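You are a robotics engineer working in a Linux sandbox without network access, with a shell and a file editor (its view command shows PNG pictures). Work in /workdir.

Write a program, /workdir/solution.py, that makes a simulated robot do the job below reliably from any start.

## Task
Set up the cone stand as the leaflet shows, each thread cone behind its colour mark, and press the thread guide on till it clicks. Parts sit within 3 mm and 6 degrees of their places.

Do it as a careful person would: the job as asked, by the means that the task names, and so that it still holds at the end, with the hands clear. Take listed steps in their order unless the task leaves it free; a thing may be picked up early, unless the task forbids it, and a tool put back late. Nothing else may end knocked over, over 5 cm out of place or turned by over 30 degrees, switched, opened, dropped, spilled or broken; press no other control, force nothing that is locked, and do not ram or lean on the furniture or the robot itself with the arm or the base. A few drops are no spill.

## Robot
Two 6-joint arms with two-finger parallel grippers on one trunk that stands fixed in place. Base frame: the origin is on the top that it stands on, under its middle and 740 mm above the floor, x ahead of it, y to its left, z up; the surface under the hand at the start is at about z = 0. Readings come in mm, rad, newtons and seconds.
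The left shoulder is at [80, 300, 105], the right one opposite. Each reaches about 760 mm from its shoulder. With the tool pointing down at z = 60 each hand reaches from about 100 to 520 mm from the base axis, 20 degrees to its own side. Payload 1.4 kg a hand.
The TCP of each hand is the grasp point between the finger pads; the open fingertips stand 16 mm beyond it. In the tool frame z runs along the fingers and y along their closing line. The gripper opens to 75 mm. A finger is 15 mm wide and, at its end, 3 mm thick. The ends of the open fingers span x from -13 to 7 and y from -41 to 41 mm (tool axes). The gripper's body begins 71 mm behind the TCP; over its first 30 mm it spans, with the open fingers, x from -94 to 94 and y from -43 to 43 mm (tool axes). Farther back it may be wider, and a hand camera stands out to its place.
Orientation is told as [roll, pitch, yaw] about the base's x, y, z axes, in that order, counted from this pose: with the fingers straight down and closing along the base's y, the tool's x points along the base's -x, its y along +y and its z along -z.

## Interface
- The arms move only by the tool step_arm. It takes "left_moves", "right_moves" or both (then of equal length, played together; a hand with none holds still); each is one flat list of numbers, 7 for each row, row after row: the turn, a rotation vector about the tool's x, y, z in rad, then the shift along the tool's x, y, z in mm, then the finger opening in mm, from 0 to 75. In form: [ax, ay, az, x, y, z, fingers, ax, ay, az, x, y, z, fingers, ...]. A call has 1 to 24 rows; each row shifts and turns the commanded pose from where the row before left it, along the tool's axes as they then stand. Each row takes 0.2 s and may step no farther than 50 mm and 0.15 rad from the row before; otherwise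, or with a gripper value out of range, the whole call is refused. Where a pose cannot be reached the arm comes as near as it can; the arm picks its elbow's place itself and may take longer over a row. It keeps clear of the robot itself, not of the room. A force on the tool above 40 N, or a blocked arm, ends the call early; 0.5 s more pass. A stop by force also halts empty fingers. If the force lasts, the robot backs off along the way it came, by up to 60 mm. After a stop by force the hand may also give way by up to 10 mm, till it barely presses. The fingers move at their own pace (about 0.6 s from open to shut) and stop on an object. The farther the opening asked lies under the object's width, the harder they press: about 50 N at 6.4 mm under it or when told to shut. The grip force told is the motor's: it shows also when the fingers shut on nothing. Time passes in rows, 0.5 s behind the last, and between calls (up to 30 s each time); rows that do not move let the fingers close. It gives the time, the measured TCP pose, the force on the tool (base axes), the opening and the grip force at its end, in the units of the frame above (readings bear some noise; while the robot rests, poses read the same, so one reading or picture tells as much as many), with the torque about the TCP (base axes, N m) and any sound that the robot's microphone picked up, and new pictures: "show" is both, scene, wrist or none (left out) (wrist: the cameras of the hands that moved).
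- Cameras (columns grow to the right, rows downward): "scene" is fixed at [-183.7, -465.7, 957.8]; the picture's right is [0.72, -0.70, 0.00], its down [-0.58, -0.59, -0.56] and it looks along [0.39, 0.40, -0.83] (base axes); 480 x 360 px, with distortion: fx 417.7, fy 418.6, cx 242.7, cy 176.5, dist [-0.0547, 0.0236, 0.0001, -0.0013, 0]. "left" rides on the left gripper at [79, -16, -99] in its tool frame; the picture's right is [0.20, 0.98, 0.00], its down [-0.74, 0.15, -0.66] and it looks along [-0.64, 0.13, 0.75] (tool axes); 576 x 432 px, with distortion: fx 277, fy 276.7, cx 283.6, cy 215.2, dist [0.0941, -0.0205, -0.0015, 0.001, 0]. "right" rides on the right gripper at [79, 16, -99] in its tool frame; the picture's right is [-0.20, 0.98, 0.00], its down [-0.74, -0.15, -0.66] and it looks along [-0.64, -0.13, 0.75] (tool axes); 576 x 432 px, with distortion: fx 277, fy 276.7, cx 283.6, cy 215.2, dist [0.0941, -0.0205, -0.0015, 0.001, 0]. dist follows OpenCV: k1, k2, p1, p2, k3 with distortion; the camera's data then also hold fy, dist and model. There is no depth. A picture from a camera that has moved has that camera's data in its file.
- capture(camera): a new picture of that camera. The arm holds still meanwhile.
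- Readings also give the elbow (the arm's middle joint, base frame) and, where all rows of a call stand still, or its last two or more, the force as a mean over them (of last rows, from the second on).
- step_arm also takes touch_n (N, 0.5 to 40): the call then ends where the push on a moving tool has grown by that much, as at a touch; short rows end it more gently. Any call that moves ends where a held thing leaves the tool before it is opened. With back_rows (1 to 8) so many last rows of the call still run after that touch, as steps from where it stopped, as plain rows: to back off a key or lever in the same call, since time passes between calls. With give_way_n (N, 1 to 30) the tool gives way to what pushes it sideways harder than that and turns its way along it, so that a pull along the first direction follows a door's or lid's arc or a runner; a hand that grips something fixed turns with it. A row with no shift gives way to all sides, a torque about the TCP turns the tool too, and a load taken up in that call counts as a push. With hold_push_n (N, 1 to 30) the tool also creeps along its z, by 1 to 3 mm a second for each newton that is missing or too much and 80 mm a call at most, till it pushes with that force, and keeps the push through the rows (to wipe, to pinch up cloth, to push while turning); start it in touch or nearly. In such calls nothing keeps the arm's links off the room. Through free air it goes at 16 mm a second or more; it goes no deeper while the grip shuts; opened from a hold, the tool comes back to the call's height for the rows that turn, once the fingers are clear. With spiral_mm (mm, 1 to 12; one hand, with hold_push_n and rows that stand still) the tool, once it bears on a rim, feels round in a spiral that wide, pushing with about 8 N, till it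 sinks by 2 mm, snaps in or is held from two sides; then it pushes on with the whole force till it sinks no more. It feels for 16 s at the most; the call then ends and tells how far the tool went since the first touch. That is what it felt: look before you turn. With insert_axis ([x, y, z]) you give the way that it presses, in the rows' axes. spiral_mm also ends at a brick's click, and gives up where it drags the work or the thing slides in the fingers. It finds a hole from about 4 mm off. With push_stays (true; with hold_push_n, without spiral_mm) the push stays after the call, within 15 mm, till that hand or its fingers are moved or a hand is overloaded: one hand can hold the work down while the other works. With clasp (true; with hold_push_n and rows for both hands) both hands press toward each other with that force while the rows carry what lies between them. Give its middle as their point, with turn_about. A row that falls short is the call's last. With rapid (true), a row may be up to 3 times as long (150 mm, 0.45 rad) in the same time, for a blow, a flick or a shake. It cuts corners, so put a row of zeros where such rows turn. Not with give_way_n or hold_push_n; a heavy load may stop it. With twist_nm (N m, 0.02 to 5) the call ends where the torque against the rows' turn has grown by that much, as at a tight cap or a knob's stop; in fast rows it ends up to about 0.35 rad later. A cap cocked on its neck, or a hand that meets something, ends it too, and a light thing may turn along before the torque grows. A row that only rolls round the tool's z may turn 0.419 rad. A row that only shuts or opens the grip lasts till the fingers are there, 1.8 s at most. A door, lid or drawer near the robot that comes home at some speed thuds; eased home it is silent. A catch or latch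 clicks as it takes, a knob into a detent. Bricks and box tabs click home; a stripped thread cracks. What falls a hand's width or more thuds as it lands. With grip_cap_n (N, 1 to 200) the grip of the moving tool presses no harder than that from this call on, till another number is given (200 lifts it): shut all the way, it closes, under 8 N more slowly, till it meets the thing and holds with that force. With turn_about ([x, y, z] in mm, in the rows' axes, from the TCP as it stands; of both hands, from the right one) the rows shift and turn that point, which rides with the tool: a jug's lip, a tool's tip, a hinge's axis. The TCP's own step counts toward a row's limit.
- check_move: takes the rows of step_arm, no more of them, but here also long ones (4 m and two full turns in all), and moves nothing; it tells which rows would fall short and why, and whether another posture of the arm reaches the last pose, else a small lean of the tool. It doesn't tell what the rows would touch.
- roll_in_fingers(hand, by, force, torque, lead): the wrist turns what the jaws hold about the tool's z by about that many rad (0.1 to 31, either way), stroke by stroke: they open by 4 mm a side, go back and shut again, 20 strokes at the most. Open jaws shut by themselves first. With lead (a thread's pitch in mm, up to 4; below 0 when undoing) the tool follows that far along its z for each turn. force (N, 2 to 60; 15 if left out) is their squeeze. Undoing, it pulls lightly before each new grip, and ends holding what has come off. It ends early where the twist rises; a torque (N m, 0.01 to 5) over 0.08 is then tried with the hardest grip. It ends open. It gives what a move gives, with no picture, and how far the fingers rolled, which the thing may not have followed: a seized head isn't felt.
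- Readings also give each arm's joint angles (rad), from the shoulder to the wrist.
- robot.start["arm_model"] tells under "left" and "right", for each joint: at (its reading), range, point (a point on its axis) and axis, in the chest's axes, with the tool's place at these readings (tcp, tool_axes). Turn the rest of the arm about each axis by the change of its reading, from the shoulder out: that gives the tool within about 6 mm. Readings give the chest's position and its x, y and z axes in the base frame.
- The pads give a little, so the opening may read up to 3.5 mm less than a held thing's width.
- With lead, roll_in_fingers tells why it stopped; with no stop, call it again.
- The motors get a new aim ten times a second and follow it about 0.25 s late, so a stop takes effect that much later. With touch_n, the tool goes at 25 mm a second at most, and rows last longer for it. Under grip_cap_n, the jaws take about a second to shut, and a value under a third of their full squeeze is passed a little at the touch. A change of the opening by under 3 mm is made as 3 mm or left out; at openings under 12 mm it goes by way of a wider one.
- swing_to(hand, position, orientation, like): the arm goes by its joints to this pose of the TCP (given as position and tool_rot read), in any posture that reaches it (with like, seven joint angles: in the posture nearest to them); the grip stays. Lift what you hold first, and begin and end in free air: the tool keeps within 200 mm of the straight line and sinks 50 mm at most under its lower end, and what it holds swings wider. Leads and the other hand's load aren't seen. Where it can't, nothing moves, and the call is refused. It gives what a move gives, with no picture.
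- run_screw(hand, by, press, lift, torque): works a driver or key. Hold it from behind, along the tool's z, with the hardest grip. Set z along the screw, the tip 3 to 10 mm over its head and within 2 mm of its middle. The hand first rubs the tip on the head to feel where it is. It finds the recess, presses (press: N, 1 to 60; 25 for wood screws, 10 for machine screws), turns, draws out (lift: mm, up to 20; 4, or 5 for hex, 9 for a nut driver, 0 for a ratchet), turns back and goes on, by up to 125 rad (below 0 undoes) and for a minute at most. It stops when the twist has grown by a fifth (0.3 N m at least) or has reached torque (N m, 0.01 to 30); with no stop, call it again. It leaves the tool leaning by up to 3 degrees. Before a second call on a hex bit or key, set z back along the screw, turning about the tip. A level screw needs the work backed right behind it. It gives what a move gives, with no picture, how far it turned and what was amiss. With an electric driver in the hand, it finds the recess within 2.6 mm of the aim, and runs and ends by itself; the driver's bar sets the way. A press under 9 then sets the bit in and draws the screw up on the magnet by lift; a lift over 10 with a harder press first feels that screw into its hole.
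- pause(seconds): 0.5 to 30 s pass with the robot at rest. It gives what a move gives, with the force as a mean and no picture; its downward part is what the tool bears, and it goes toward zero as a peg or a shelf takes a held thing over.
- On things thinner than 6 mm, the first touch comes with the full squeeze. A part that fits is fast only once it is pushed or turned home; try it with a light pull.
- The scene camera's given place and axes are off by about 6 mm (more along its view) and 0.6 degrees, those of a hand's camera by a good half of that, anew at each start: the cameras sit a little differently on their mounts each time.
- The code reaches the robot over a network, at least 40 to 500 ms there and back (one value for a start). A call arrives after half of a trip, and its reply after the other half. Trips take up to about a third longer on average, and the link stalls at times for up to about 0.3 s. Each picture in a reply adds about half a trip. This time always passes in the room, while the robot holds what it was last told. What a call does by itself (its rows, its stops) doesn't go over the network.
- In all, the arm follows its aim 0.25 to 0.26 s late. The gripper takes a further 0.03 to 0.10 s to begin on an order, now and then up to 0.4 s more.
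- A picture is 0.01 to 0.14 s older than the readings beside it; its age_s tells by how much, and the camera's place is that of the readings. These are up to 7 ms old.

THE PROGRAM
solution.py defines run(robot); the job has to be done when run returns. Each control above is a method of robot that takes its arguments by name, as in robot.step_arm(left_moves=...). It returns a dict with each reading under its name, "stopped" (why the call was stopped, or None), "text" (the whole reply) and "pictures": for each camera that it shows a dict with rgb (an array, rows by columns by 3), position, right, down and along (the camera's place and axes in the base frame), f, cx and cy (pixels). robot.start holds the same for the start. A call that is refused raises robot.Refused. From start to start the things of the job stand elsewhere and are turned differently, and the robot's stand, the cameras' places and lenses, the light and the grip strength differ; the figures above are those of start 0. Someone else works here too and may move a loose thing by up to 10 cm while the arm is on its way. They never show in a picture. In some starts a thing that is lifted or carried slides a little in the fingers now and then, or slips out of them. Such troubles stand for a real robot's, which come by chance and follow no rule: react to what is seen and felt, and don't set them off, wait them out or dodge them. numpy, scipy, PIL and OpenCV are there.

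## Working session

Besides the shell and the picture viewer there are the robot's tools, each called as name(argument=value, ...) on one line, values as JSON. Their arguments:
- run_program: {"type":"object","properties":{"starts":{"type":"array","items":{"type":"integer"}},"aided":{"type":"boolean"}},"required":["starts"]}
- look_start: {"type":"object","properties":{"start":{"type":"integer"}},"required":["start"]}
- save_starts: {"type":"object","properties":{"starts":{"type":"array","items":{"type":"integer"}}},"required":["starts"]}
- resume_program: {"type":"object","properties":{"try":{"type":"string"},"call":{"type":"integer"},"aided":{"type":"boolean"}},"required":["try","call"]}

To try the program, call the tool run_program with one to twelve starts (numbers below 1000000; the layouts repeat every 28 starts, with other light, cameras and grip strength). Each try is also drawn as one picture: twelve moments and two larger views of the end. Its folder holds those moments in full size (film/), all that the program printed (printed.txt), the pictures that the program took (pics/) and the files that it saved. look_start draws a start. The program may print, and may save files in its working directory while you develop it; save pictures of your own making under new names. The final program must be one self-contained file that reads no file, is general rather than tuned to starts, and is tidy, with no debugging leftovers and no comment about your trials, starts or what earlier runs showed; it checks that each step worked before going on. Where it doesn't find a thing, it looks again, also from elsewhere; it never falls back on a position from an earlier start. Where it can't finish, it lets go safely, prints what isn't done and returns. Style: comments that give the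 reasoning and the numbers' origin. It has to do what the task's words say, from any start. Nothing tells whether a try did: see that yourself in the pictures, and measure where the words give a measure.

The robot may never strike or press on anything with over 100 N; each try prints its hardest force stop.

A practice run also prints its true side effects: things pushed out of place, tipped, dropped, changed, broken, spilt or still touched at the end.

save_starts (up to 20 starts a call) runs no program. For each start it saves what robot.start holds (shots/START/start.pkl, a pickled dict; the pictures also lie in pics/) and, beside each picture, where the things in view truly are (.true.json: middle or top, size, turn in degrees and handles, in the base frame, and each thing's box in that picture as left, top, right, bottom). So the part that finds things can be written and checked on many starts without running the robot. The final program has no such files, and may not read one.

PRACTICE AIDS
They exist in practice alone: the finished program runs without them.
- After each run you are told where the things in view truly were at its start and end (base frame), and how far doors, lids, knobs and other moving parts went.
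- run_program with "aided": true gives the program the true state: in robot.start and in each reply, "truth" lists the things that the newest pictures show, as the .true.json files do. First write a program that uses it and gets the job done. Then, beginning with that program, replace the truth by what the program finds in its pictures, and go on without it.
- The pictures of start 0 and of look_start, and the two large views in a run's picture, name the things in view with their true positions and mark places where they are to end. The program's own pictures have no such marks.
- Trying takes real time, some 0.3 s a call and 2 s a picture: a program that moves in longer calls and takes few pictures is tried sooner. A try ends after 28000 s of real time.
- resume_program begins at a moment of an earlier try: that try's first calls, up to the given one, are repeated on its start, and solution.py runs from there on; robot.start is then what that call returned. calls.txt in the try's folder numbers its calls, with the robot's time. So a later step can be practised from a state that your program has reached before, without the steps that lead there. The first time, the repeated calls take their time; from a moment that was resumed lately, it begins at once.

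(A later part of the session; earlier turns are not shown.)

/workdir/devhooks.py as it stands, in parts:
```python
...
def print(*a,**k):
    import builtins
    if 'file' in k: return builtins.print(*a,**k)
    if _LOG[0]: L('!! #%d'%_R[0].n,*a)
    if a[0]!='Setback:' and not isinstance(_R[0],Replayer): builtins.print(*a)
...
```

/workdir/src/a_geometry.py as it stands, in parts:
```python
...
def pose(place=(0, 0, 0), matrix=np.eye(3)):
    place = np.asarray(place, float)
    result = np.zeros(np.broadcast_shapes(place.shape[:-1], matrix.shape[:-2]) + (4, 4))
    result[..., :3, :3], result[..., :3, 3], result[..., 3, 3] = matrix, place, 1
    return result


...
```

```bash
cd /workdir && awk '/^== #4[89]|^== #5/{p=1} p' runs/023_start0/dev.log | grep -v '^    ' | cut -c1-190 | head -60; grep -B8 -A3 '^!! #100' runs/023_start0/dev.log | cut -c1-190
```

```text
== #52 226s felt pad [160. 196.  13.] -> [132.   0.  12.] right cost 1.0 tilt 18  0.1s
  see #57 v1 pad d[-0.8 -4.1 -0.5] 4.1deg s0.78 n49 at [158.8 192.2  12.1] 
  see #59 v1 pad d[ 2.8  3.3 -0.5] 3.2deg s0.70 n43 at [161.6 195.5  11.6] 
  see #61 v1 pad d[-1.4 -3.   0.1] 3.7deg s0.75 n48 at [160.2 192.6  11.6] 
  appr #66 short 0.0 miss [-0.7  0.2  1. ] [-0.2  0.2 -0.1] F [1.2, 2.9, 1.6]
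  grip #67 48.8 5.3
  #68 r 8r [160.6 192.6  40.5] F [0.1, 1.1, 0.5] w 48.8 4.5  stopped in row 1 (right hand): the held thing left the tool; the commanded pose is now the measured one
  see #70 v1 pad d[1.9 1.8 3.4] 4.8deg s1.00 n40 at [161.3 192.8  47. ] 
  watcher True 0.3s
  see #76 v2 base d[ 1.6 -2.3  0.9] 0.2deg s0.95 n406 | pad d[-0.3 -0.   0.1] 0.3deg s0.96 n67 rel [128.4  -2.3 106.6] [0.5 0.1] 
  appr #79 short 0.0 miss [-0.   0.3 -0.3] [0.2 0.  0.1] F [-0.3, -0.3, 0.4]
  sink #80 19.1 of 19.7 F [0.3, -0.3, 0.9]
  see #82 v2 base d[-0.8  0.5  0.1] 0.1deg s0.95 n434 | pad d[ 0.9 -0.1 -0.6] 1.9deg s0.78 n58 rel [132.2   0.8  67.2] [0.5 2.1] 
  sink #84 51.0 of 58.2 F [-0.6, -0.4, 1.6]
  see #88 v2 base d[-0.5  0.4  0.5] 0.2deg s0.94 n479 | pad d[ 0.   0.3 -0. ] 0.5deg s0.96 n87 rel [132.    0.3  11.7] [-0.3  0.6] 
== #88 294s felt pad [160. 273.  13.] -> [54.  0. 12.] left cost 5.9 tilt 5 RELAY [443. 300.  19.] 0.4s
  see #94 v1 pad d[-0.3 -0.1 -0.2] 0.6deg s1.00 n65 at [160.  273.2  13.2] 
  appr #98 short 0.0 miss [-1.   0.6  0.1] [-0.2  0.   0.4] F [-0.8, -2.3, 0.1]
  grip #99 50.8 12.5
  #100 l 8r [173.2 272.2  39.3] F [-1.4, 0.0, -2.4] w 48.8 4.0  stopped in row 2 (left hand): the held thing left the tool; the commanded pose is now the measured one
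!! #100 Setback: the left arm stopped in row 2 (left hand): the held thing left the tool; the commanded pose is now the measured one
  see #104 v1 pad d[-1.9 -0.9  3.4] 3.8deg s0.81 n57 at [158.1 272.6  47.5] 
stock #115 3 views 1s missing []
== #115 366s felt pad [186. 447. 211.] -> [54.  0. 12.] left cost 1.5 tilt 32  0.0s
  watcher True 0.4s
  see #126 v2 base d[ 0.1 -0.2 -0.7] 0.5deg s0.96 n548 | pad d[ 0.5 -0.2 -0.6] 1.2deg s0.97 n76 rel [ 55.5   4.9 106.9] [-1.2 -0.4] 
  appr #131 short 0.0 miss [-0.5  0.1 -0.4] [-0.  -0.1  0.2] F [-0.6, 6.3, -1.8]
  sink #132 22.4 of 19.6 F [1.2, -4.9, 1.9]
  see #134 v2 base d[0.1 0.5 0.3] 0.1deg s0.97 n553 | pad d[-0.7  0.3  1. ] 1.1deg s0.84 n71 rel [54.1 -0.6 66.2] [ 1.5 -0. ] 
  sink #135 51.6 of 57.2 F [0.8, -0.9, 1.8]
  see #139 v2 base d[-0.8  0.3  0.1] 0.1deg s0.97 n616 | pad d[-0.2 -0.  -0.5] 0.7deg s1.00 n96 rel [54.3  0.7 11.4] [0.4 0.6] 
== #139 419s felt pad [161. 349.  14.] -> [-54.   0.  12.] left cost 1.5 tilt 5  0.1s
  see #147 v1 pad d[-2.   2.1 -0. ] 0.2deg s0.94 n60 at [158.6 351.1  13.6] 
  appr #151 short 0.0 miss [ 0.8  0.2 -0.5] [-0.4  0.2  0.1] F [-0.1, 0.2, 0.2]
  grip #152 48.8 6.2
  #153 l 8r [170.6 359.3  32.9] F [0.0, -1.0, -2.0] w 48.8 4.2  stopped in row 1 (left hand): the held thing left the tool; the commanded pose is now the measured one
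  see #155 v1 pad d[ 0.3 -3.1  2.5] 3.2deg s0.86 n65 at [157.5 348.9  50.4] 
  watcher True 0.5s
  see #163 v2 base d[ 0.6 -0.1 -0.6] 0.2deg s0.95 n350 | pad d[-0.1  0.2  0.2] 0.5deg s0.82 n62 rel [-53.5  -1.4 108.9] [-0.5 -0.2] 
  appr #166 short 0.0 miss [-0.3 -0.1 -2.7] [ 0.1  0.2 -0.2] F [0.9, -1.1, 0.2]
  sink #167 12.2 of 17.3 F [0.2, -0.7, 2.0]
  see #169 v2 base d[-0.   0.2 -0.2] 0.1deg s0.98 n367 | pad d[ 0.2 -0.4 -0.6] 1.8deg s0.76 n66 rel [-53.4  -0.1  73.1] [-1.2  1. ] 
  sink #170 56.2 of 64.1 F [-0.3, 1.3, 4.2]
  see #174 v2 base d[1.7 0.9 0.7] 0.2deg s0.93 n439 | pad d[ 1.9  1.  -0.1] 0.6deg s0.96 n82 rel [-54.1   0.4  11.3] [0.5 0.4] 
== #174 497s felt pad [237. 349.  14.] -> [-132.    0.   12.] left cost 1.0 tilt 12  0.1s
  see #181 v1 pad d[-1.8  2.9 -1.4] 0.3deg s1.00 n63 at [235.1 351.5  12.9] 
  appr #185 short 0.0 miss [ 0.4 -0.2  0.6] [ 0.1 -0.2 -0. ] F [-0.1, -0.9, -0.3]
  grip #186 49.6 5.0
  see #188 v1 pad d[-1.3 -1.9  3.8] 3.2deg s0.95 n64 at [233.5 349.   50.2] 
  watcher True 0.4s
  see #195 v2 base d[-1.3 -1.1 -0.1] 0.2deg s0.92 n336 | pad d[0.1 0.1 0. ] 0.5deg s0.92 n48 rel [-131.9    1.1  108.2] [-0.6  0. ] 
  appr #201 short 0.0 miss [-0.  -0.3 -0.2] [-0.1 -0.2  0. ] F [1.0, 0.4, -0.3]
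  sink #202 17.3 of 19.8 F [0.7, 0.9, 0.4]
  see #204 v2 base d[ 0.1  0.6 -0. ] 0.1deg s0.93 n301 | pad d[-0.4  0.3  0.5] 0.7deg s0.77 n55 rel [-132.2   -0.5   71.5] [ 0.8 -0.8] 
  sink #205 56.3 of 62.5 F [-0.4, 0.8, 7.3]
  see #209 v2 base d[ 1.6  0.9 -0.3] 0.3deg s0.94 n357 | pad d[ 1.3  1.2 -0.4] 0.6deg s0.88 n81 rel [-132.3    0.2   11.7] [0.3 0.6] 
== #209 568s cone holder [237. 274.   8.] -> [132.   0.  20.] left cost 0.2 tilt 26  0.1s
  see #216 v1 holder d[ 0.1  0.1 -0. ] 0.7deg s0.85 n48 at [237.1 273.7   7.5] 
  appr #220 short 0.0 miss [-0.7  0.1 -0.6] [0.2 0.5 0.1] F [-2.3, -0.7, -0.7]
  grip #221 32.0 11.4
  see #82 v2 base d[-0.8  0.5  0.1] 0.1deg s0.95 n434 | pad d[ 0.9 -0.1 -0.6] 1.9deg s0.78 n58 rel [132.2   0.8  67.2] [0.5 2.1] 
  sink #84 51.0 of 58.2 F [-0.6, -0.4, 1.6]
  see #88 v2 base d[-0.5  0.4  0.5] 0.2deg s0.94 n479 | pad d[ 0.   0.3 -0. ] 0.5deg s0.96 n87 rel [132.    0.3  11.7] [-0.3  0.6] 
== #88 294s felt pad [160. 273.  13.] -> [54.  0. 12.] left cost 5.9 tilt 5 RELAY [443. 300.  19.] 0.4s
  see #94 v1 pad d[-0.3 -0.1 -0.2] 0.6deg s1.00 n65 at [160.  273.2  13.2] 
  appr #98 short 0.0 miss [-1.   0.6  0.1] [-0.2  0.   0.4] F [-0.8, -2.3, 0.1]
  grip #99 50.8 12.5
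  #100 l 8r [173.2 272.2  39.3] F [-1.4, 0.0, -2.4] w 48.8 4.0  stopped in row 2 (left hand): the held thing left the tool; the commanded pose is now the measured one
!! #100 Setback: the left arm stopped in row 2 (left hand): the held thing left the tool; the commanded pose is now the measured one
  see #104 v1 pad d[-1.9 -0.9  3.4] 3.8deg s0.81 n57 at [158.1 272.6  47.5] 
stock #115 3 views 1s missing []
    pad tray [236 273   4] l0; yellow cone [ 279 -344   59] l1; green cone [ 223 -468   60] l0; red cone [ 314 -434   59] l1; blue cone [ 189 -378   60] l0; base [177 -71   7] l0; pad [161 3
```

View /workdir/runs/023_start0/film.png

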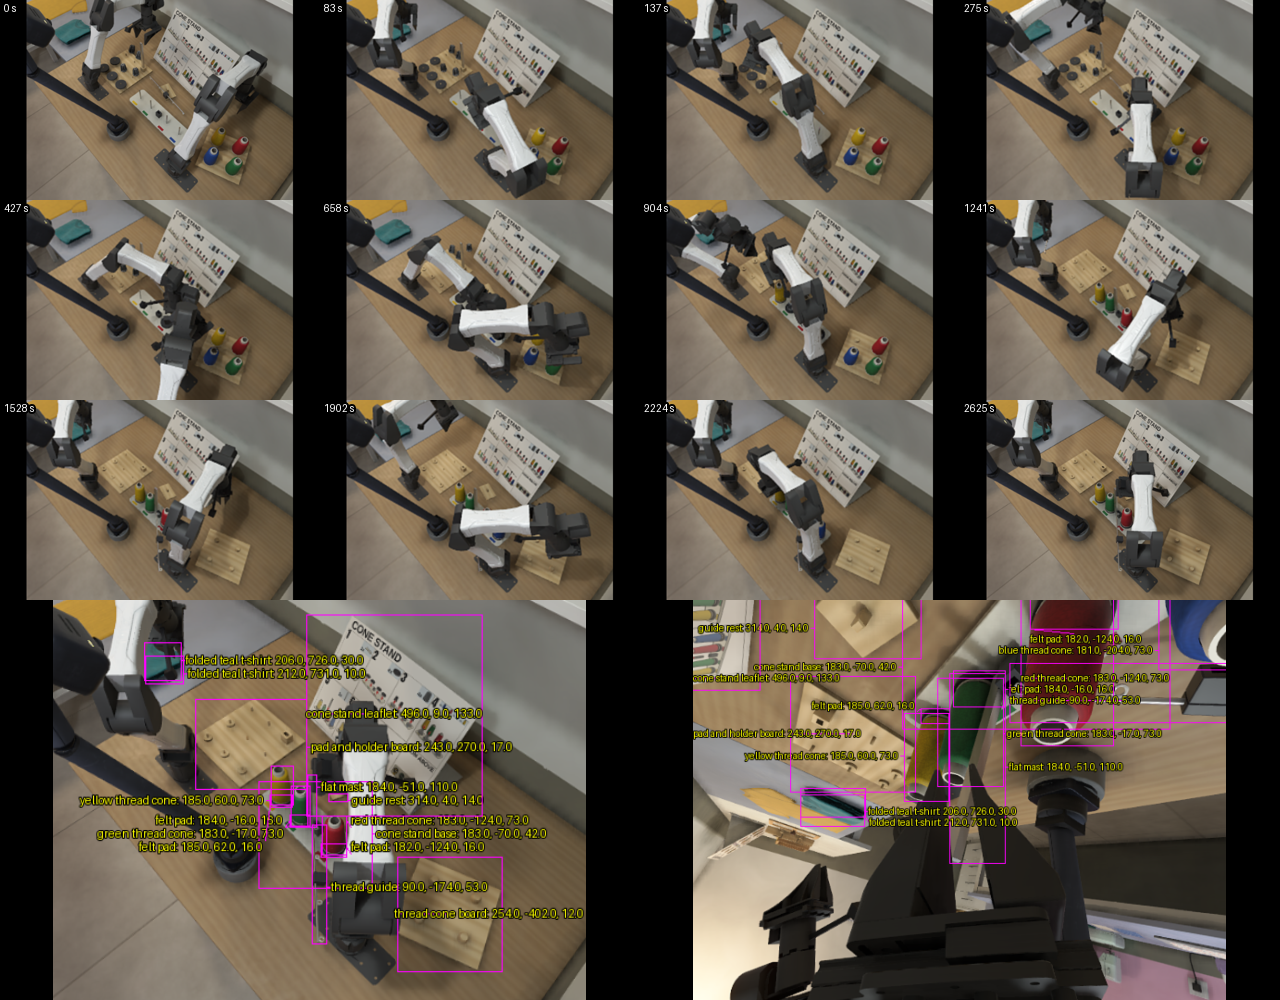

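```bash
cd /workdir && cat > lg.sh <<'E'
#!/bin/bash
# lg.sh RUN FROM TO : log lines between two call numbers
awk -v a=$2 -v b=${3:-99999} '{if(match($0,/#[0-9]+/)) n=substr($0,RSTART+1,RLENGTH-1)+0} n>=a&&n<=b' runs/$1*/dev.log | grep -v '^    \|^  File' | sed 's/  */ /g;s/\[ /[/g;s/; the commanded pose.*//' | cut -c1-${W:-170}
E
chmod +x lg.sh; ./lg.sh 023_start0 485 597; echo; ./lg.sh 023_start1 465 590
```

```text
 see #487 v2 base d[-2.7 0.9 -0.9] 0.3deg s0.77 n79 | mast d[-0.4 -2.9 1. ] 0.3deg s0.54 n79 rel [5.9 -1.9 57.3] [0.7 0.8] 
 see #490 v2 base d[1.7 -1.4 -0.3] 0.1deg s0.81 n86 | mast d[-0.3 0.8 0.8] 0.7deg s0.62 n90 rel [-0.9 -1.7 62.9] [-1. 0.1] 
 watcher True 0.4s
 see #492 v3 base d[0.1 -0.1 -0.4] 0.2deg s0.82 n156 | mast d[0.1 -0.1 1. ] 0.7deg s0.57 n170 rel [-0.9 -1.8 64.3] [-1.6 0.1] 
 appr #498 short 0.0 miss [-0.6 0.1 0.5] [-0.1 -0.1 0. ] F [2.0, -0.6, 1.5]
 sink #499 18.0 of 20.5 F [0.4, -0.9, -1.0]
 see #501 v2 base d[1.6 1.1 1.6] 0.3deg s0.80 n71 | mast d[-0.1 0.1 0. ] 0.2deg s0.60 n122 rel [-2.8 -0.8 23.6] [0.6 -0.4] 
 sink #502 7.2 of 14.6 F [-0.1, -0.5, 2.9]
 see #506 v2 base d[1. -0.2 -0.6] 0.1deg s0.77 n77 | mast d[1. 2.4 0.6] 0.6deg s0.64 n163 rel [-2.6 -0. 13.2] [-0.1 -0.5] 
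== #506 1162s thread guide [280. -14. 9.] -> [0. 0. 178.] left cost 1.0 tilt 30 0.2s
 see #511 v1 guide d[-0.9 0.8 0.5] 0.8deg s0.91 n85 at [278.7 -12.7 9.4] 
 appr #515 short 0.0 miss [0.2 0.3 0.8] [-0.1 -0.2 0.1] F [0.6, 0.5, 0.3]
 grip #516 3.6 50.1
 see #518 v1 guide d[0.4 1.4 -1.2] 1.2deg s0.78 n67 at [276.5 -9.6 39. ] 
 watcher False 0.2s
 see #521 v1 mast d[-1.3 -0.3 0.2] 0.2deg s0.75 n6 | guide d[-0.1 0.5 1.5] 3.8deg s0.64 n53 rel [-1.1 3.5 222.6] [-4.2 -1.1] FAIL
!! #521 Setback: the mast is not where it was
 see #524 v1 guide d[-0.2 0.6 1.6] 3.8deg s0.66 n55 at [181.7 -68.1 236.8] 
stock #535 3 views 0s missing []
== #535 1235s thread guide [170. 428. 190.] -> [0. 0. 178.] left cost 4.2 tilt 31 RELAY [333. -141. 31.] 1.0s
 appr #543 short 0.0 miss [-0.2 0.3 0.8] [0.1 0.3 -0. ] F [-0.4, 2.0, -0.5]
 sink #545 8.0 of 18.8 F [1.4, -1.0, 6.3]
 see #548 v1 guide d[0.7 2.1 -0.8] 0.8deg s0.92 n95 at [320.9 -120. 1.8] 
== #548 1269s thread guide [321. -120. 2.] -> [0. 0. 178.] right cost 0.9 tilt 32 0.2s
 see #555 v1 guide d[-0.8 -4.5 -1. ] 0.9deg s0.74 n61 at [320.1 -124.5 0.8] 
 appr #559 short 0.0 miss [-0.6 -0.3 -1.9] [-0.1 -0. 0.3] F [0.5, -0.5, 0.5]
 grip #560 3.6 50.2
 see #562 v1 guide d[-0.3 1.4 0.3] 1.4deg s0.73 n60 at [317.4 -126.1 31. ] 
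 watcher True 0.2s
 see #568 v2 mast d[-2.7 1.6 0.5] 0.4deg s0.45 n46 | guide d[-0.1 -0.2 0.3] 1.1deg s0.67 n100 rel [1.7 1.9 219.1] [1.1 -0.3] FAIL
!! #568 Setback: the mast is not where it was
 see #571 v1 guide d[-0. 0.2 0.2] 1.5deg s0.72 n61 at [176. -70.9 233.1] 
 #582 r 24r [131.2 -216.4 214. ] F [0.7, -1.2, 1.0] w 0.0 38.6 stopped in row 21 (right hand): the held thing left the tool
!! #582 Setback: the right arm stopped in row 21 (right hand): the held thing left the tool
stock #597 3 views 17s missing ['thread guide']

 see #466 v1 mast d[0. 0.6 0.1] 0.5deg s0.78 n76 at [394.7 85.1 8.4] 
 appr #470 short 0.0 miss [0.1 0.4 0.9] [0.2 -0. -0.1] F [0.9, -0.6, 0.7]
 grip #471 7.2 49.8
 see #473 v1 mast d[-0.2 -0. 0. ] 0.2deg s0.74 n43 at [392.7 86.2 42.1] 
 watcher True 0.4s
 see #479 v2 base d[-0.5 1.5 -0.1] 0.6deg s0.93 n204 | mast d[1.5 -5.7 0.1] 0.8deg s0.58 n98 rel [3.4 4.3 60.2] [0.9 0.1] 
 watcher True 0.5s
 see #482 v3 base d[-0.1 -1.4 -0.1] 0.4deg s0.90 n374 | mast d[4.7 3.8 -2.7] 2.7deg s0.41 n96 rel [-2. 9.5 57.6] [0. -2.2] FAIL
!! #482 Setback: the mast is not where it was
 see #485 v1 mast d[-0.7 2. 0. ] 0.8deg s0.84 n49 at [311.5 -160.9 60.3] 
stock #500 3 views 0s missing []
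== #500 1255s mast [177. 434. 84.] -> [0. 0. 12.] left cost 2.1 tilt 32 0.0s
 watcher True 0.4s
 see #509 v2 base d[-2.1 -0. -0.6] 0.2deg s0.92 n205 | mast d[-0.8 -0.5 0.5] 0.9deg s0.53 n87 rel [-6.5 2.1 61.9] [-0.7 0.1] 
 see #512 v2 base d[-0.5 1.2 0.1] 0.2deg s0.92 n204 | mast d[1.4 -6. 0. ] 0.7deg s0.59 n94 rel [8.9 3.1 62. ] [-0.2 0.2] 
 see #515 v2 base d[2.3 -0.3 -0. ] 0.1deg s0.92 n206 | mast d[0.3 -1.8 -0. ] 0.4deg s0.55 n93 rel [-0.5 -0.9 58.4] [0.5 0.2] 
 watcher True 0.4s
 see #518 v3 base d[0.5 -0.9 -0.4] 0.2deg s0.92 n370 | mast d[-1.5 6.1 -0.2] 0.6deg s0.85 n205 rel [-7.7 -2.8 58.7] [0.3 0.4] 
 appr #523 short 0.0 miss [-0.4 -0.1 -1.4] [0.3 0.1 -0.2] F [-1.3, 2.2, -1.1]
 sink #524 19.6 of 18.6 F [2.0, -3.2, 1.0]
 see #526 v2 base d[0.1 0.3 -0.3] 0.1deg s0.93 n201 | mast d[-0.1 0.2 0. ] 0.2deg s0.84 n76 rel [-0.4 0. 22.9] [0. 0.6] 
 sink #527 10.6 of 13.9 F [0.0, 0.7, 3.0]
 see #531 v2 base d[-0.2 -0.5 0. ] 0.1deg s0.94 n204 | mast d[0.2 -0.5 -0. ] 0.3deg s0.78 n135 rel [0.1 0.4 12. ] [-0. 0.2] 
== #531 1318s thread guide [438. -147. 11.] -> [0. 0. 178.] right cost 2.0 tilt 31 0.1s
 see #538 v1 guide d[0.8 -0.8 -1.2] 4.7deg s0.69 n65 at [438.5 -147.8 9.4] 
 see #540 v1 guide d[-0.6 0.9 -0. ] 1.6deg s0.77 n61 at [437.8 -147. 9.4] 
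 appr #546 short 0.0 miss [0. -0.5 -1.4] [-0. 0. 0.1] F [-1.3, -1.0, -0.7]
 grip #547 3.6 60.3
 see #549 v1 guide d[1.7 -1.1 0.1] 3.3deg s0.79 n62 at [435.2 -149. 39.9] 
 watcher False 0.1s
 see #552 v1 mast d[-1.3 0.6 1.2] 0.1deg s0.66 n43 | guide d[0.2 0.2 -0.3] 0.4deg s0.78 n61 rel [1.5 0.7 219. ] [0.4 -0.8] 
 appr #554 short 0.0 miss [-0.2 0. -0. ] [-0.2 0.2 0.2] F [0.7, 0.1, 0.2]
 sink #555 17.7 of 20.0 F [0.5, 0.2, 1.0]
 see #556 v1 mast d[0.5 0.3 -0. ] 0.7deg s0.87 n54 | guide d[-0.1 -0.1 0.1] 0.2deg s0.69 n55 rel [-1. 0. 181.9] [0.6 0.7] 
 sink #557 2.4 of 6.9 F [0.0, 0.9, 1.3]
 see #560 v1 mast d[-0.2 -1.3 0. ] 0.5deg s0.79 n31 | guide d[1.3 -2.3 0.6] 0.8deg s0.74 n67 rel [-0. 0.6 178.6] [-0.6 0. ] 
 see #562 v1 guide d[0.9 -0. 1.6] 0.5deg s0.74 n121 at [309.8 -160.7 192.4] 
 appr #567 short 0.0 miss [-0.4 0.5 0.2] [-0.4 -0. 0.2] F [1.7, -0.6, 2.0]
 sink #568 5.1 of 16.0 F [-1.2, -0.4, 3.8]
 #576 r 3r [304.5 -168.4 219.4] F [0.6, 0.0, 23.9] w 0.0 0.2 heard: snap
 press #577 snap
!! #585 Done.
real 1670 s cpu 116 s calls 585
```

```bash
cd /workdir && ./lg.sh 023_start0 465 486; ls runs/023_start0/ov | sed -n '/^4[789]\|^50/p' | tr '\n' ' '; cat mont.py; python3 - <<'E'
import cv2,numpy as np
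a=cv2.imread('runs/023_start0/ov/492_mast.jpg');print(a.shape)
cv2.imwrite('v/a.png',cv2.resize(a,None,fx=.55,fy=.55,interpolation=cv2.INTER_AREA))
E
```

```text
 appr #467 short 0.0 miss [0.5 0.8 -1.3] [-0.1 0.4 0.1] F [-0.2, -1.3, -1.5]
 grip #468 7.2 41.7
 see #470 v1 mast d[-0.4 -5.3 0. ] 2.9deg s1.00 n58 at [310. 188.2 41.4] 
 watcher True 0.4s
 see #476 v2 base d[-1.6 3.4 0.3] 0.3deg s0.84 n107 | mast d[-0. -3.9 -0.2] 1.2deg s0.61 n98 rel [8.7 -0.8 57.9] [-1.3 -0.3] 
 watcher True 0.3s
 see #478 v3 base d[0.9 -0. 0.4] 0.2deg s0.87 n208 | mast d[-0.5 -1.5 -0.2] 0.6deg s0.58 n149 rel [10.3 -2.3 57.3] [-1.7 -0.1] 
 appr #481 short 0.0 miss [-0.5 0. -0.2] [-0.1 -0.1 0.1] F [2.9, 0.2, 1.5]
 sink #482 12.8 of 19.8 F [0.0, 1.2, -0.3]
 see #484 v2 base d[2.2 0.5 1.2] 0.4deg s0.78 n80 | mast d[-0.6 -1.9 -0.1] 0.5deg s0.71 n122 rel [-4.9 0.5 28.7] [2. -0.4] 
 NOT ENTERED
470_mast.jpg 476_mast.jpg 478_mast.jpg 484_mast.jpg 487_mast.jpg 490_mast.jpg 492_mast.jpg 501_mast.jpg 506_mast.jpg import sys
from PIL import Image, ImageDraw
def mont(files,out,cols=3,scale=1.0,rot=True,crop=None):
    ims=[]
    for f in files:
        im=Image.open(f).convert('RGB')
        if crop: im=im.crop(crop)
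        if rot and ('left' in f or 'right' in f): im=im.rotate(180)
        if scale!=1: im=im.resize((int(im.width*scale),int(im.height*scale)),Image.LANCZOS)
        ImageDraw.Draw(im).text((3,3),f.split('/')[-1],fill=(255,255,0)); ims.append(im)
    w=max(i.width for i in ims);h=max(i.height for i in ims)
    W=Image.new('RGB',(w*min(cols,len(ims)),h*((len(ims)+cols-1)//cols)))
    for j,im in enumerate(ims): W.paste(im,((j%cols)*w,(j//cols)*h))
    W.save(out)
if __name__=='__main__':
    mont(sys.argv[4:],sys.argv[1],int(sys.argv[2]),float(sys.argv[3]))
(864, 3456, 3)
```

View /workdir/v/a.png

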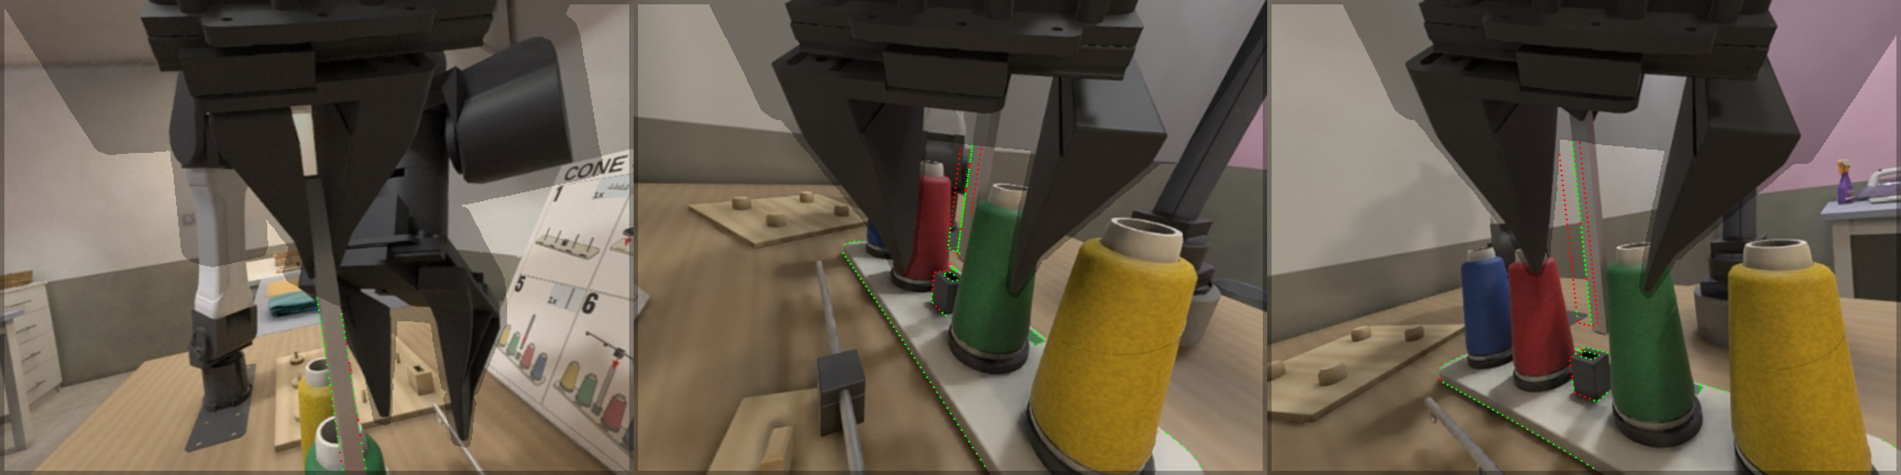

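```bash
cd /workdir && ./lg.sh 023_start9 500 660; echo; ./lg.sh 023_start6 636; echo; ./lg.sh 023_start5 505
```

```text
 appr #501 short 0.0 miss [0.3 -0.4 -1.6] [0.1 0.4 -0.3] F [-0.7, 0.9, -0.5]
 sink #502 21.0 of 18.4 F [1.2, -1.9, 1.1]
 see #504 v2 base d[0.5 0.5 0.3] 0.2deg s0.94 n245 | mast d[0.2 0.4 0. ] 0.3deg s0.70 n102 rel [-0.5 0.3 21.2] [0.8 0.2] 
 sink #505 12.2 of 12.2 F [-1.4, 2.0, -1.1]
 see #509 v2 base d[1.1 0.2 -0. ] 0.1deg s0.96 n253 | mast d[1.1 0.3 -0. ] 0.1deg s0.71 n143 rel [-0.1 0.1 12. ] [-0. 0.1] 
== #509 1195s thread guide [417. -116. 10.] -> [0. 0. 178.] right cost 0.5 tilt 29 0.1s
 see #515 v1 guide d[-0.2 -3.3 -0.4] 1.5deg s0.79 n58 at [416.9 -119. 9.4] 
 appr #520 short 0.0 miss [1.5 0.4 -0.9] [0.1 -0. 0.1] F [1.7, 2.8, 0.4]
 grip #521 3.8 55.4
 see #523 v1 guide d[0.2 1.5 1.1] 2.6deg s0.78 n61 at [415.1 -121.1 40.5] 
 watcher False 0.1s
 see #525 v1 mast d[-1.9 1.8 1.9] 0.3deg s0.66 n49 | guide d[-0. -0. 0.1] 0.3deg s0.75 n57 rel [2.8 -0.2 217.9] [0.7 -0.7] 
 appr #528 short 0.0 miss [0.2 -0.5 0.1] [-0.1 0.1 -0.1] F [-0.6, 1.1, 1.7]
 sink #529 18.0 of 20.1 F [0.3, 0.7, 0.1]
 see #530 v1 mast d[-3.8 4.2 0. ] 0.2deg s0.72 n59 | guide d[0.1 0.4 -0.5] 0.5deg s0.73 n56 rel [4.3 5. 181. ] [0.6 -0.1] 
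 NOT ENTERED
 see #532 v1 mast d[0.7 2.6 2.3] 0.5deg s0.62 n53 | guide d[0.1 0.3 -0.3] 0.4deg s0.76 n58 rel [10.1 2.2 213.1] [1.4 -0.4] 
 see #534 v1 mast d[-0.7 1. 0.4] 0.1deg s0.51 n36 | guide d[-0.1 -0. 0. ] 0.3deg s0.71 n54 rel [0.2 0.5 217.7] [-0.2 0.3] 
 appr #537 short 0.0 miss [0.1 -0.2 0.3] [-0.1 -0.4 -0.1] F [0.4, 0.1, 1.0]
 sink #538 8.4 of 20.3 F [0.6, 0.6, 6.9]
 see #539 v1 mast d[-0.4 0.4 -0. ] 1.0deg s0.45 n34 | guide d[-0.8 -0.3 0.3] 1.6deg s0.76 n61 rel [-2.5 1.8 191.3] [0.9 -1.6] FAIL
!! #539 Setback: the mast is not where it was
 see #543 v1 guide d[-1. -0.2 0.4] 2.2deg s0.78 n61 at [271.8 -121.3 222.7] 
stock #555 3 views 0s missing []
== #555 1300s thread guide [132. -122. 149.] -> [0. 0. 178.] right cost 2.0 tilt 28 0.0s
 watcher False 0.1s
 see #558 v1 mast d[2.1 -1.3 0.2] 0.2deg s0.41 n29 | guide d[-0.1 -0.1 0.1] 0.6deg s0.77 n61 rel [1.5 -5.3 216.7] [-0.4 0.4] FAIL
!! #558 Setback: the mast is not where it was
 see #561 v1 guide d[-0.1 -0.2 0.1] 0.6deg s0.77 n61 at [266.3 -121.7 233.7] 
stock #576 3 views 0s missing []
== #576 1358s thread guide [149. -197. 156.] -> [0. 0. 178.] right cost 3.9 tilt 21 5.2s
 watcher False 0.1s
 see #578 v1 mast d[2.1 -1.8 0. ] 0.2deg s0.39 n29 | guide d[3.8 -0.2 2.7] 11.1deg s0.60 n50 rel [-0.2 -0.1 220.3] [-3.6 -11.5] FAIL
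!! #578 Setback: the mast is not where it was
 see #581 v1 guide d[3.5 -1.1 3.4] 13.1deg s0.62 n52 at [271.8 -121.2 237.9] 
stock #595 3 views 0s missing []
== #595 1418s thread guide [257. -242. 175.] -> [0. 0. 178.] right cost 3.1 tilt 20 0.4s
 watcher False 0.1s
 see #597 v1 mast d[-0.4 0.4 -0.1] 0.2deg s0.53 n16 | guide d[-0.2 -1.9 1.3] 3.5deg s0.65 n52 rel [3.4 0.7 218.9] [-3.5 -1.7] FAIL
!! #597 Setback: the mast is not where it was
 see #600 v1 guide d[-0.2 -2. 1.3] 3.8deg s0.64 n52 at [266. -119.7 235.6] 
stock #612 3 views 0s missing []
== #612 1473s thread guide [125. -168. 150.] -> [0. 0. 178.] right cost 4.0 tilt 28 5.7s
 watcher False 0.1s
 see #615 v1 mast d[0.3 2.4 2.3] 0.5deg s0.47 n16 | guide d[0.1 -0.3 0.1] 0.9deg s0.76 n63 rel [7.8 -0.9 214.3] [-0.5 -0.2] FAIL
!! #615 Setback: the mast is not where it was
 see #618 v1 guide d[0.1 -0.1 -0.1] 0.7deg s0.82 n67 at [267.2 -121.2 232.9] 
 GONE pad tray [329. 165. -0.] pad tray [328.9 168.3 -0.5] y-92.3 l0.1 s0.40 n21
stock #630 3 views 2s missing []
== #630 1532s thread guide [206. -251. 159.] -> [0. 0. 178.] right cost 4.2 tilt 22 RELAY [179. 50. 30.] 7.0s
 appr #635 short 0.0 miss [-1. -0.3 -1.9] [0. 0.1 -0.2] F [-0.9, -4.6, -0.6]
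 sink #636 4.7 of 16.1 F [-0.5, -0.9, 3.5]
 see #639 v1 guide d[-5.1 -7.9 0.4] 5.5deg s0.77 n62 at [167.1 28.7 3.2] 
== #639 1557s thread guide [167. 29. 3.] -> [0. 0. 178.] left cost 1.1 tilt 44 0.1s
 see #647 v1 guide d[0.9 1.2 0.4] 2.1deg s0.80 n81 at [168. 29.9 3.6] 
 appr #651 short 0.0 miss [0.1 1. -0.6] [0.2 -0. 0. ] F [-1.0, 0.6, 0.4]
 grip #652 3.5 56.4
 see #654 v1 guide d[1.9 -0.2 -0.9] 2.5deg s0.72 n60 at [169.2 30.6 36.1] 
 watcher False 0.1s
 see #657 v1 mast d[0.1 -1.8 1.9] 0.6deg s0.40 n25 | guide d[0.3 -0.1 -0. ] 0.6deg s0.81 n66 rel [-4.4 0. 219.7] [-1.8 -0.1] FAIL
!! #657 Setback: the mast is not where it was
limit reached
real 1934 s cpu 162 s calls 657

 see #640 v1 mast d[-1. -1. 3.5] 0.8deg s0.51 n38 at [365.7 137.2 10. ] 
 appr #644 short 0.0 miss [0.8 0.2 0.1] [-0. 0. 0.1] F [-1.0, 0.8, 0.7]
 grip #645 7.2 42.1
 see #647 v1 mast d[-0.8 -0.2 0. ] 0.3deg s0.47 n26 at [363.3 137.9 44.1] FAIL
!! #647 Setback: the mast is not where it was
limit reached
real 1778 s cpu 125 s calls 647

 see #507 v1 mast d[0.4 -0.1 2. ] 0.0deg s0.82 n89 at [424.4 141.1 8.9] 
 appr #513 short 0.0 miss [1.3 -0.5 0.1] [-0.2 -0. -0.1] F [0.8, -0.5, 0.2]
 grip #514 13.2 38.2
 see #516 v1 mast d[0.6 0.9 0. ] 0.4deg s0.85 n53 at [422.4 143.5 40.6] 
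 watcher False 0.5s
 see #519 v1 base d[-0.8 0.1 -0.6] 0.1deg s1.00 n1 | mast d[-2.2 -0.5 0. ] 0.7deg s0.82 n51 rel [0.8 -1.9 64.4] [0.3 -0.8] FAIL
!! #519 Setback: the base is not where it was
 see #522 v1 mast d[-2.2 -0.5 0. ] 0.8deg s0.81 n50 at [276.2 -92.2 68.2] 
stock #532 3 views 1s missing []
== #532 1411s mast [169. 429. 83.] -> [0. 0. 12.] left cost 2.2 tilt 31 0.1s
 watcher False 0.5s
 see #538 v1 base d[0. 0. 0.] 0.0deg s0.00 n0 | mast d[-0.8 -0.5 -0. ] 0.2deg s0.89 n54 rel [-3.6 -1.5 60.4] [0.3 -0.2] FAIL
!! #538 Setback: the base is not where it was
 see #541 v1 mast d[-0.8 -0.5 -0. ] 0.3deg s0.92 n56 at [277.6 -87.4 63.5] 
stock #552 3 views 0s missing []
== #552 1478s mast [171. 423. 82.] -> [0. 0. 12.] left cost 4.2 tilt 31 2.0s
 watcher False 0.5s
 see #558 v1 base d[0.3 -0. 0.3] 0.1deg s1.00 n4 | mast d[0. 0. 0.] 0.1deg s0.79 n48 rel [-3.7 -2.3 58.3] [0.5 0.1] FAIL
!! #558 Setback: the base is not where it was
 see #561 v1 mast d[-0. 0.1 0. ] 0.1deg s0.75 n46 at [275.8 -86.7 60.2] 
 #562 l 24r [219.1 11.4 343.5] F [-0.7, -1.0, 2.3] w 0.0 43.7 stopped in row 12 (left hand): the held thing left the tool
!! #562 Setback: the left arm stopped in row 12 (left hand): the held thing left the tool
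limit reached
real 1677 s cpu 133 s calls 562
```

```bash
cd /workdir && python3 - <<'E'
import cv2,numpy as np
fs=['023_start9/ov/525_thread_guide','023_start9/ov/530_thread_guide','023_start9/ov/657_thread_guide','023_start6/ov/640_mast','023_start6/ov/647_mast','023_start5/ov/519_mast']
ims=[cv2.resize(cv2.imread('runs/%s.jpg'%f)[:,:1152],None,fx=.55,fy=.55,interpolation=cv2.INTER_AREA) for f in fs]
cv2.imwrite('v/a.png',np.vstack([np.hstack(ims[:3]),np.hstack(ims[3:])]))
E
```

```text
(no output)
```

View /workdir/v/a.png

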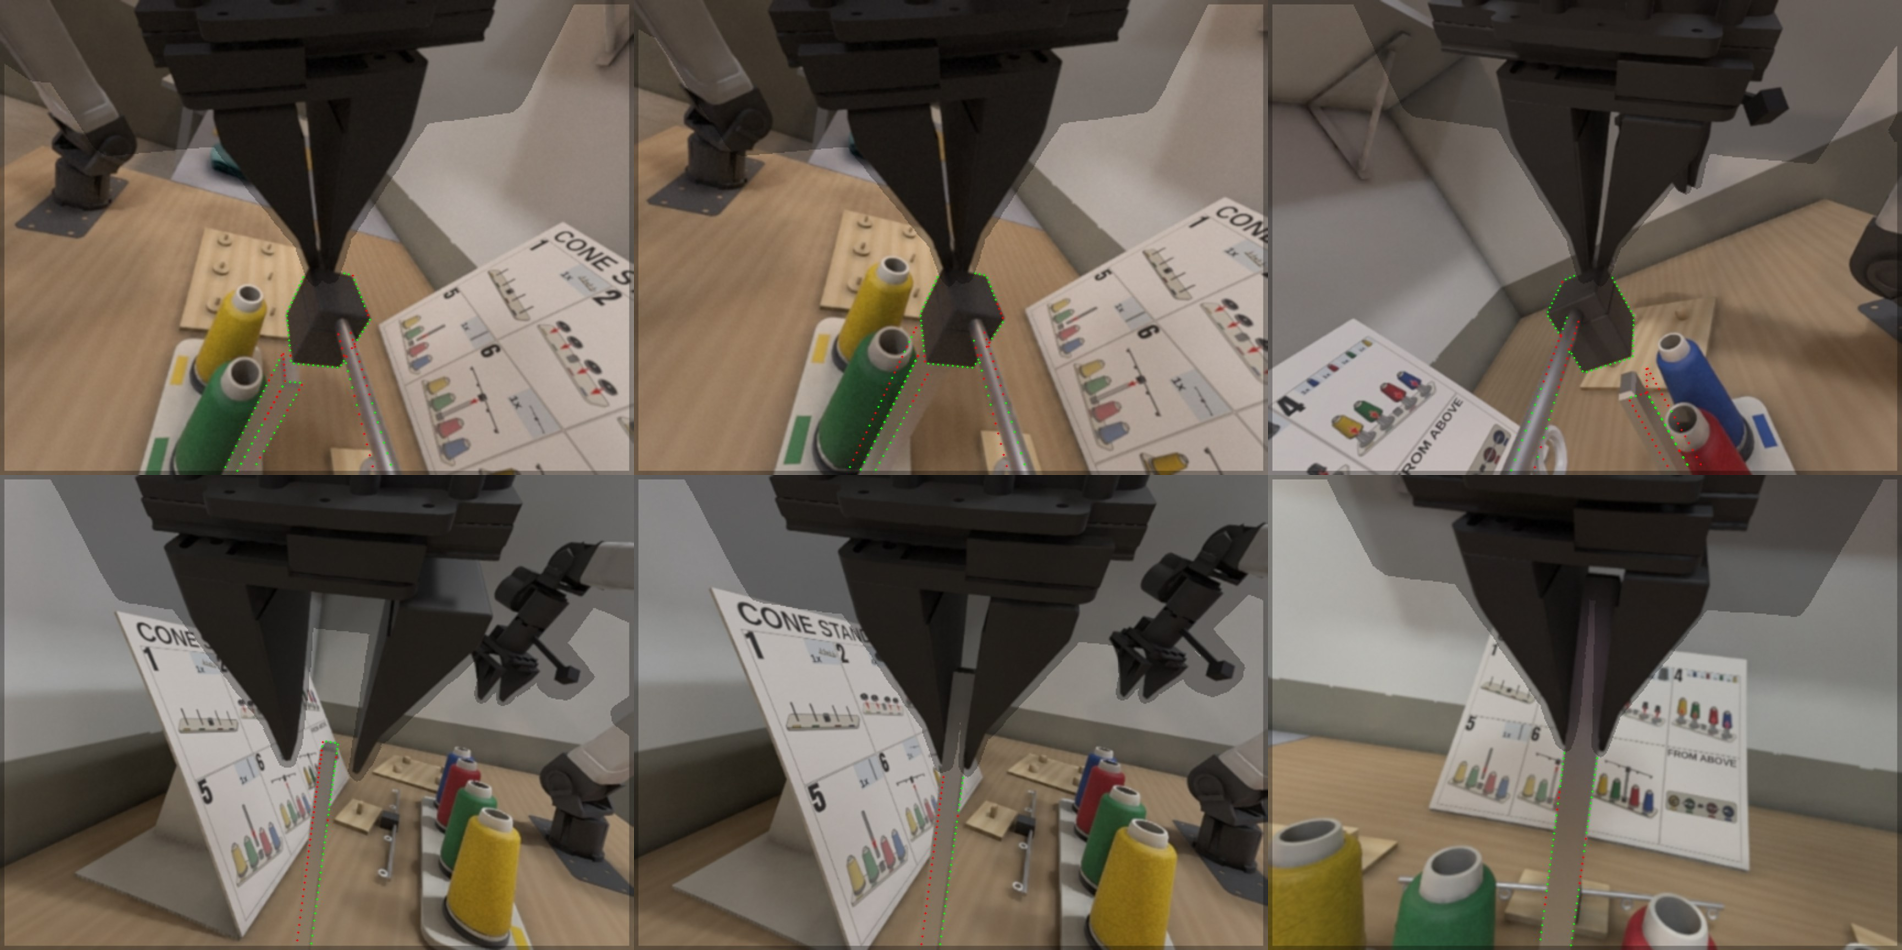

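```bash
cd /workdir && W=150 ./lg.sh 023_start6 57 182 | grep -v 'watcher\|appr'; echo ...; W=150 ./lg.sh 023_start6 205 325 | grep -v 'watcher\|appr'
```

```text
survey #57 31 sightings cost 64 mounts 1.00 0.96 [0.4 1. -1. 0.7 0.8 -0.8] [0.4 -0.2 0.6 -0.7 1.3 1.4]
stock #57 16 views 11s missing []
== #57 218s felt pad [192. 265. 13.] -> [132. 0. 12.] right cost 2.1 tilt 36 0.0s
 see #64 v1 pad d[0. 0.5 -1.2] 1.1deg s0.74 n42 at [192.4 265.6 11.4] 
 grip #70 50.2 12.6
 #71 r 8r [192.1 263.1 40.8] F [0.1, -1.7, -2.3] w 48.4 3.5 stopped in row 1 (right hand): the held thing left the tool
!! #71 Setback: the right arm stopped in row 1 (right hand): the held thing left the tool
 see #75 v1 pad d[-1.4 -1.5 0.5] 0.5deg s0.95 n54 at [190.8 263.2 41. ] 
stock #89 3 views 1s missing []
== #89 322s felt pad [132. -182. 172.] -> [-132. 0. 12.] right cost 0.2 tilt 21 0.1s
 see #94 v2 base d[0.6 2.2 -0.1] 0.2deg s0.93 n250 | pad d[-0.7 -1.1 0.4] 0.7deg s0.98 n64 rel [-129. -0.7 108.7] [-0.4 0.2] 
 sink #100 10.1 of 19.5 F [0.0, -1.8, 4.4]
 see #102 v2 base d[0.3 -0.5 -0.7] 0.3deg s0.96 n240 | pad d[-0.6 -1.8 0.6] 13.7deg s0.58 n33 rel [-133.4 0.8 78.6] [-12.4 3.7] 
 NOT ENTERED
 see #105 v2 base d[0.3 -0.1 0.8] 0.1deg s0.95 n240 | pad d[-1.3 2.7 2.5] 2.7deg s0.66 n34 rel [-134.9 -1. 97.3] [-15.5 5. ] 
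 see #108 v2 base d[0.1 0. 0.8] 0.2deg s0.94 n245 | pad d[0.5 2.4 -0.2] 1.0deg s0.65 n42 rel [-133.4 -0.4 107.1] [-0.4 -1.5] 
 see #111 v3 base d[0.2 -0.3 0.7] 0.2deg s0.92 n377 | pad d[1.7 -0.3 -0. ] 0.1deg s0.50 n49 rel [-133.1 1.5 106.8] [-0.1 -1.6] FAIL
!! #111 Setback: the felt pad is not where it was
 see #114 v1 pad d[-0.7 1.1 -0. ] 0.1deg s0.79 n41 at [241.3 -26.8 108.2] 
stock #127 3 views 1s missing []
== #127 407s felt pad [136. -225. 165.] -> [-132. 0. 12.] right cost 1.3 tilt 20 0.1s
 see #133 v2 base d[-0.3 2. 1.2] 0.5deg s0.93 n309 | pad d[-0.3 -0.3 -0. ] 0.0deg s0.67 n48 rel [-129.6 -2.8 105.8] [-0.1 0.8] 
 sink #138 9.7 of 19.7 F [-0.3, 0.1, 2.9]
 see #140 v2 base d[0.2 -0.5 -0.7] 0.1deg s0.92 n303 | pad d[-2.3 -0.9 0.2] 0.2deg s0.66 n48 rel [-136.2 1.1 79.4] [1.7 -0.7] 
 NOT ENTERED
 see #143 v2 base d[-0.5 0.2 1.1] 0.4deg s0.91 n304 | pad d[2.8 4.9 -1.3] 7.9deg s0.53 n41 rel [-138.8 0.3 91.8] [7.3 4.1] 
 see #146 v2 base d[-0. 0. 0.] 0.1deg s0.94 n291 | pad d[1.5 0.3 -0.1] 1.7deg s0.47 n35 rel [-131.3 1.6 106.9] [1.5 -1.2] FAIL
!! #146 Setback: the felt pad is not where it was
 see #149 v1 pad d[-0. 0.2 0.3] 1.9deg s0.43 n20 at [241.5 -30.1 108.5] FAIL
 sink #156 17.3 of 17.5 F [0.6, 0.9, 2.3]
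 GONE felt pad [241. -30. 100.] felt pad [239.1 -27.1 101.7] y60.3 l2.6 s0.11 n15
stock #182 7 views 1s missing []
== #182 539s felt pad [205. 189. 13.] -> [132. 0. 12.] right cost 1.3 tilt 23 0.1s
...
 see #206 v1 base d[0.2 0.9 0. ] 0.1deg s0.94 n225 | pad d[1.5 0. -1.2] 0.1deg s1.00 n59 rel [132.9 1.3 10.6] [0. 0.2] 
== #206 588s felt pad [219. 112. 14.] -> [54. 0. 12.] right cost 1.2 tilt 24 0.1s
 see #210 v1 pad d[-2.2 2.8 -2.4] 0.5deg s0.80 n49 at [216.6 115.3 11.8] 
 see #212 v1 pad d[0.7 -0.3 0. ] 0.1deg s0.79 n49 at [217.3 115. 11.8] 
 grip #217 50.2 13.5
 #218 r 8r [217.6 114.6 36.2] F [0.7, -0.7, -1.7] w 48.4 4.7 stopped in row 1 (right hand): the held thing left the tool
!! #218 Setback: the right arm stopped in row 1 (right hand): the held thing left the tool
 see #222 v1 pad d[-1.3 -2.2 1.4] 1.0deg s1.00 n53 at [215.7 112.9 43. ] 
stock #238 3 views 1s missing []
== #238 669s felt pad [176. -257. 171.] -> [-132. 0. 12.] right cost 0.5 tilt 23 0.1s
 see #244 v2 base d[0.9 0.4 0.1] 0.2deg s0.93 n302 | pad d[-0.2 -0.5 0.4] 0.2deg s0.98 n71 rel [-128. -1.3 104.4] [-0.7 -0.4] 
 sink #247 15.6 of 19.7 F [0.3, -1.2, 1.4]
 see #249 v2 base d[-0.3 -0.2 -0.8] 0.3deg s0.94 n307 | pad d[0.1 -1.1 0.7] 5.3deg s0.82 n50 rel [-131.9 0. 73.5] [-5.1 -0.9] 
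 sink #251 56.4 of 64.5 F [0.3, -0.4, 6.6]
 see #255 v2 base d[0.6 -0.6 0. ] 0.3deg s0.95 n340 | pad d[1.5 0.4 2.4] 0.2deg s0.50 n35 rel [-133. 0.4 14. ] [-0.1 -0.1] FAIL
!! #255 Setback: the felt pad is not where it was
stock #280 7 views 1s missing []
== #280 773s felt pad [268. 277. 13.] -> [54. 0. 12.] left cost 2.2 tilt 35 0.1s
 see #287 v1 pad d[-0.6 1.2 2.7] 1.9deg s0.93 n55 at [267.6 277.7 15.4] 
 grip #292 48.4 7.2
 #293 l 8r [264.2 274.5 33.2] F [-0.3, -0.8, -2.7] w 47.8 5.4 stopped in row 1 (left hand): the held thing left the tool
 see #295 v1 pad d[-0.7 -0.3 1.2] 1.8deg s0.97 n57 at [267. 277.8 49.7] 
 see #298 v1 base d[-0.6 0.3 -1.5] 0.1deg s0.95 n119 | pad d[-0. 0. -0.1] 0.1deg s0.87 n51 rel [53.6 1.5 109.4] [0.2 -0.2] 
 sink #301 12.8 of 18.4 F [3.1, -6.3, 1.1]
 see #302 v1 base d[0.3 0.5 0.5] 0.1deg s0.95 n166 | pad d[-0.1 -0.1 -0. ] 0.2deg s0.83 n34 rel [55.7 0.7 72.1] [-0.6 -0.7] 
 sink #303 57.1 of 63.1 F [0.4, 0.3, 1.4]
 see #306 v1 base d[0.8 -0.1 0.5] 0.2deg s0.92 n309 | pad d[1.4 -0.4 0.2] 0.2deg s1.00 n36 rel [54.3 0.5 11.6] [-0.1 -0. ] 
== #306 832s felt pad [273. -68. 12.] -> [-54. 0. 12.] right cost 1.8 tilt 12 0.1s
 see #313 v1 pad d[-3.3 1.2 -2.6] 0.5deg s0.88 n42 at [269.7 -66.8 9.3] 
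 see #315 v1 pad d[0.5 0.1 -0. ] 0.8deg s0.88 n44 at [270.2 -66.8 9.3] 
 grip #320 49.3 3.6
 see #322 v1 pad d[-3. -0.7 -2.1] 0.4deg s0.24 n11 at [267.4 -66. 40. ] FAIL
!! #322 Setback: the felt pad is not where it was
 see #325 v1 pad d[-3.5 -1.8 -1.6] 1.2deg s0.24 n12 at [267. -67. 40.5] FAIL
```

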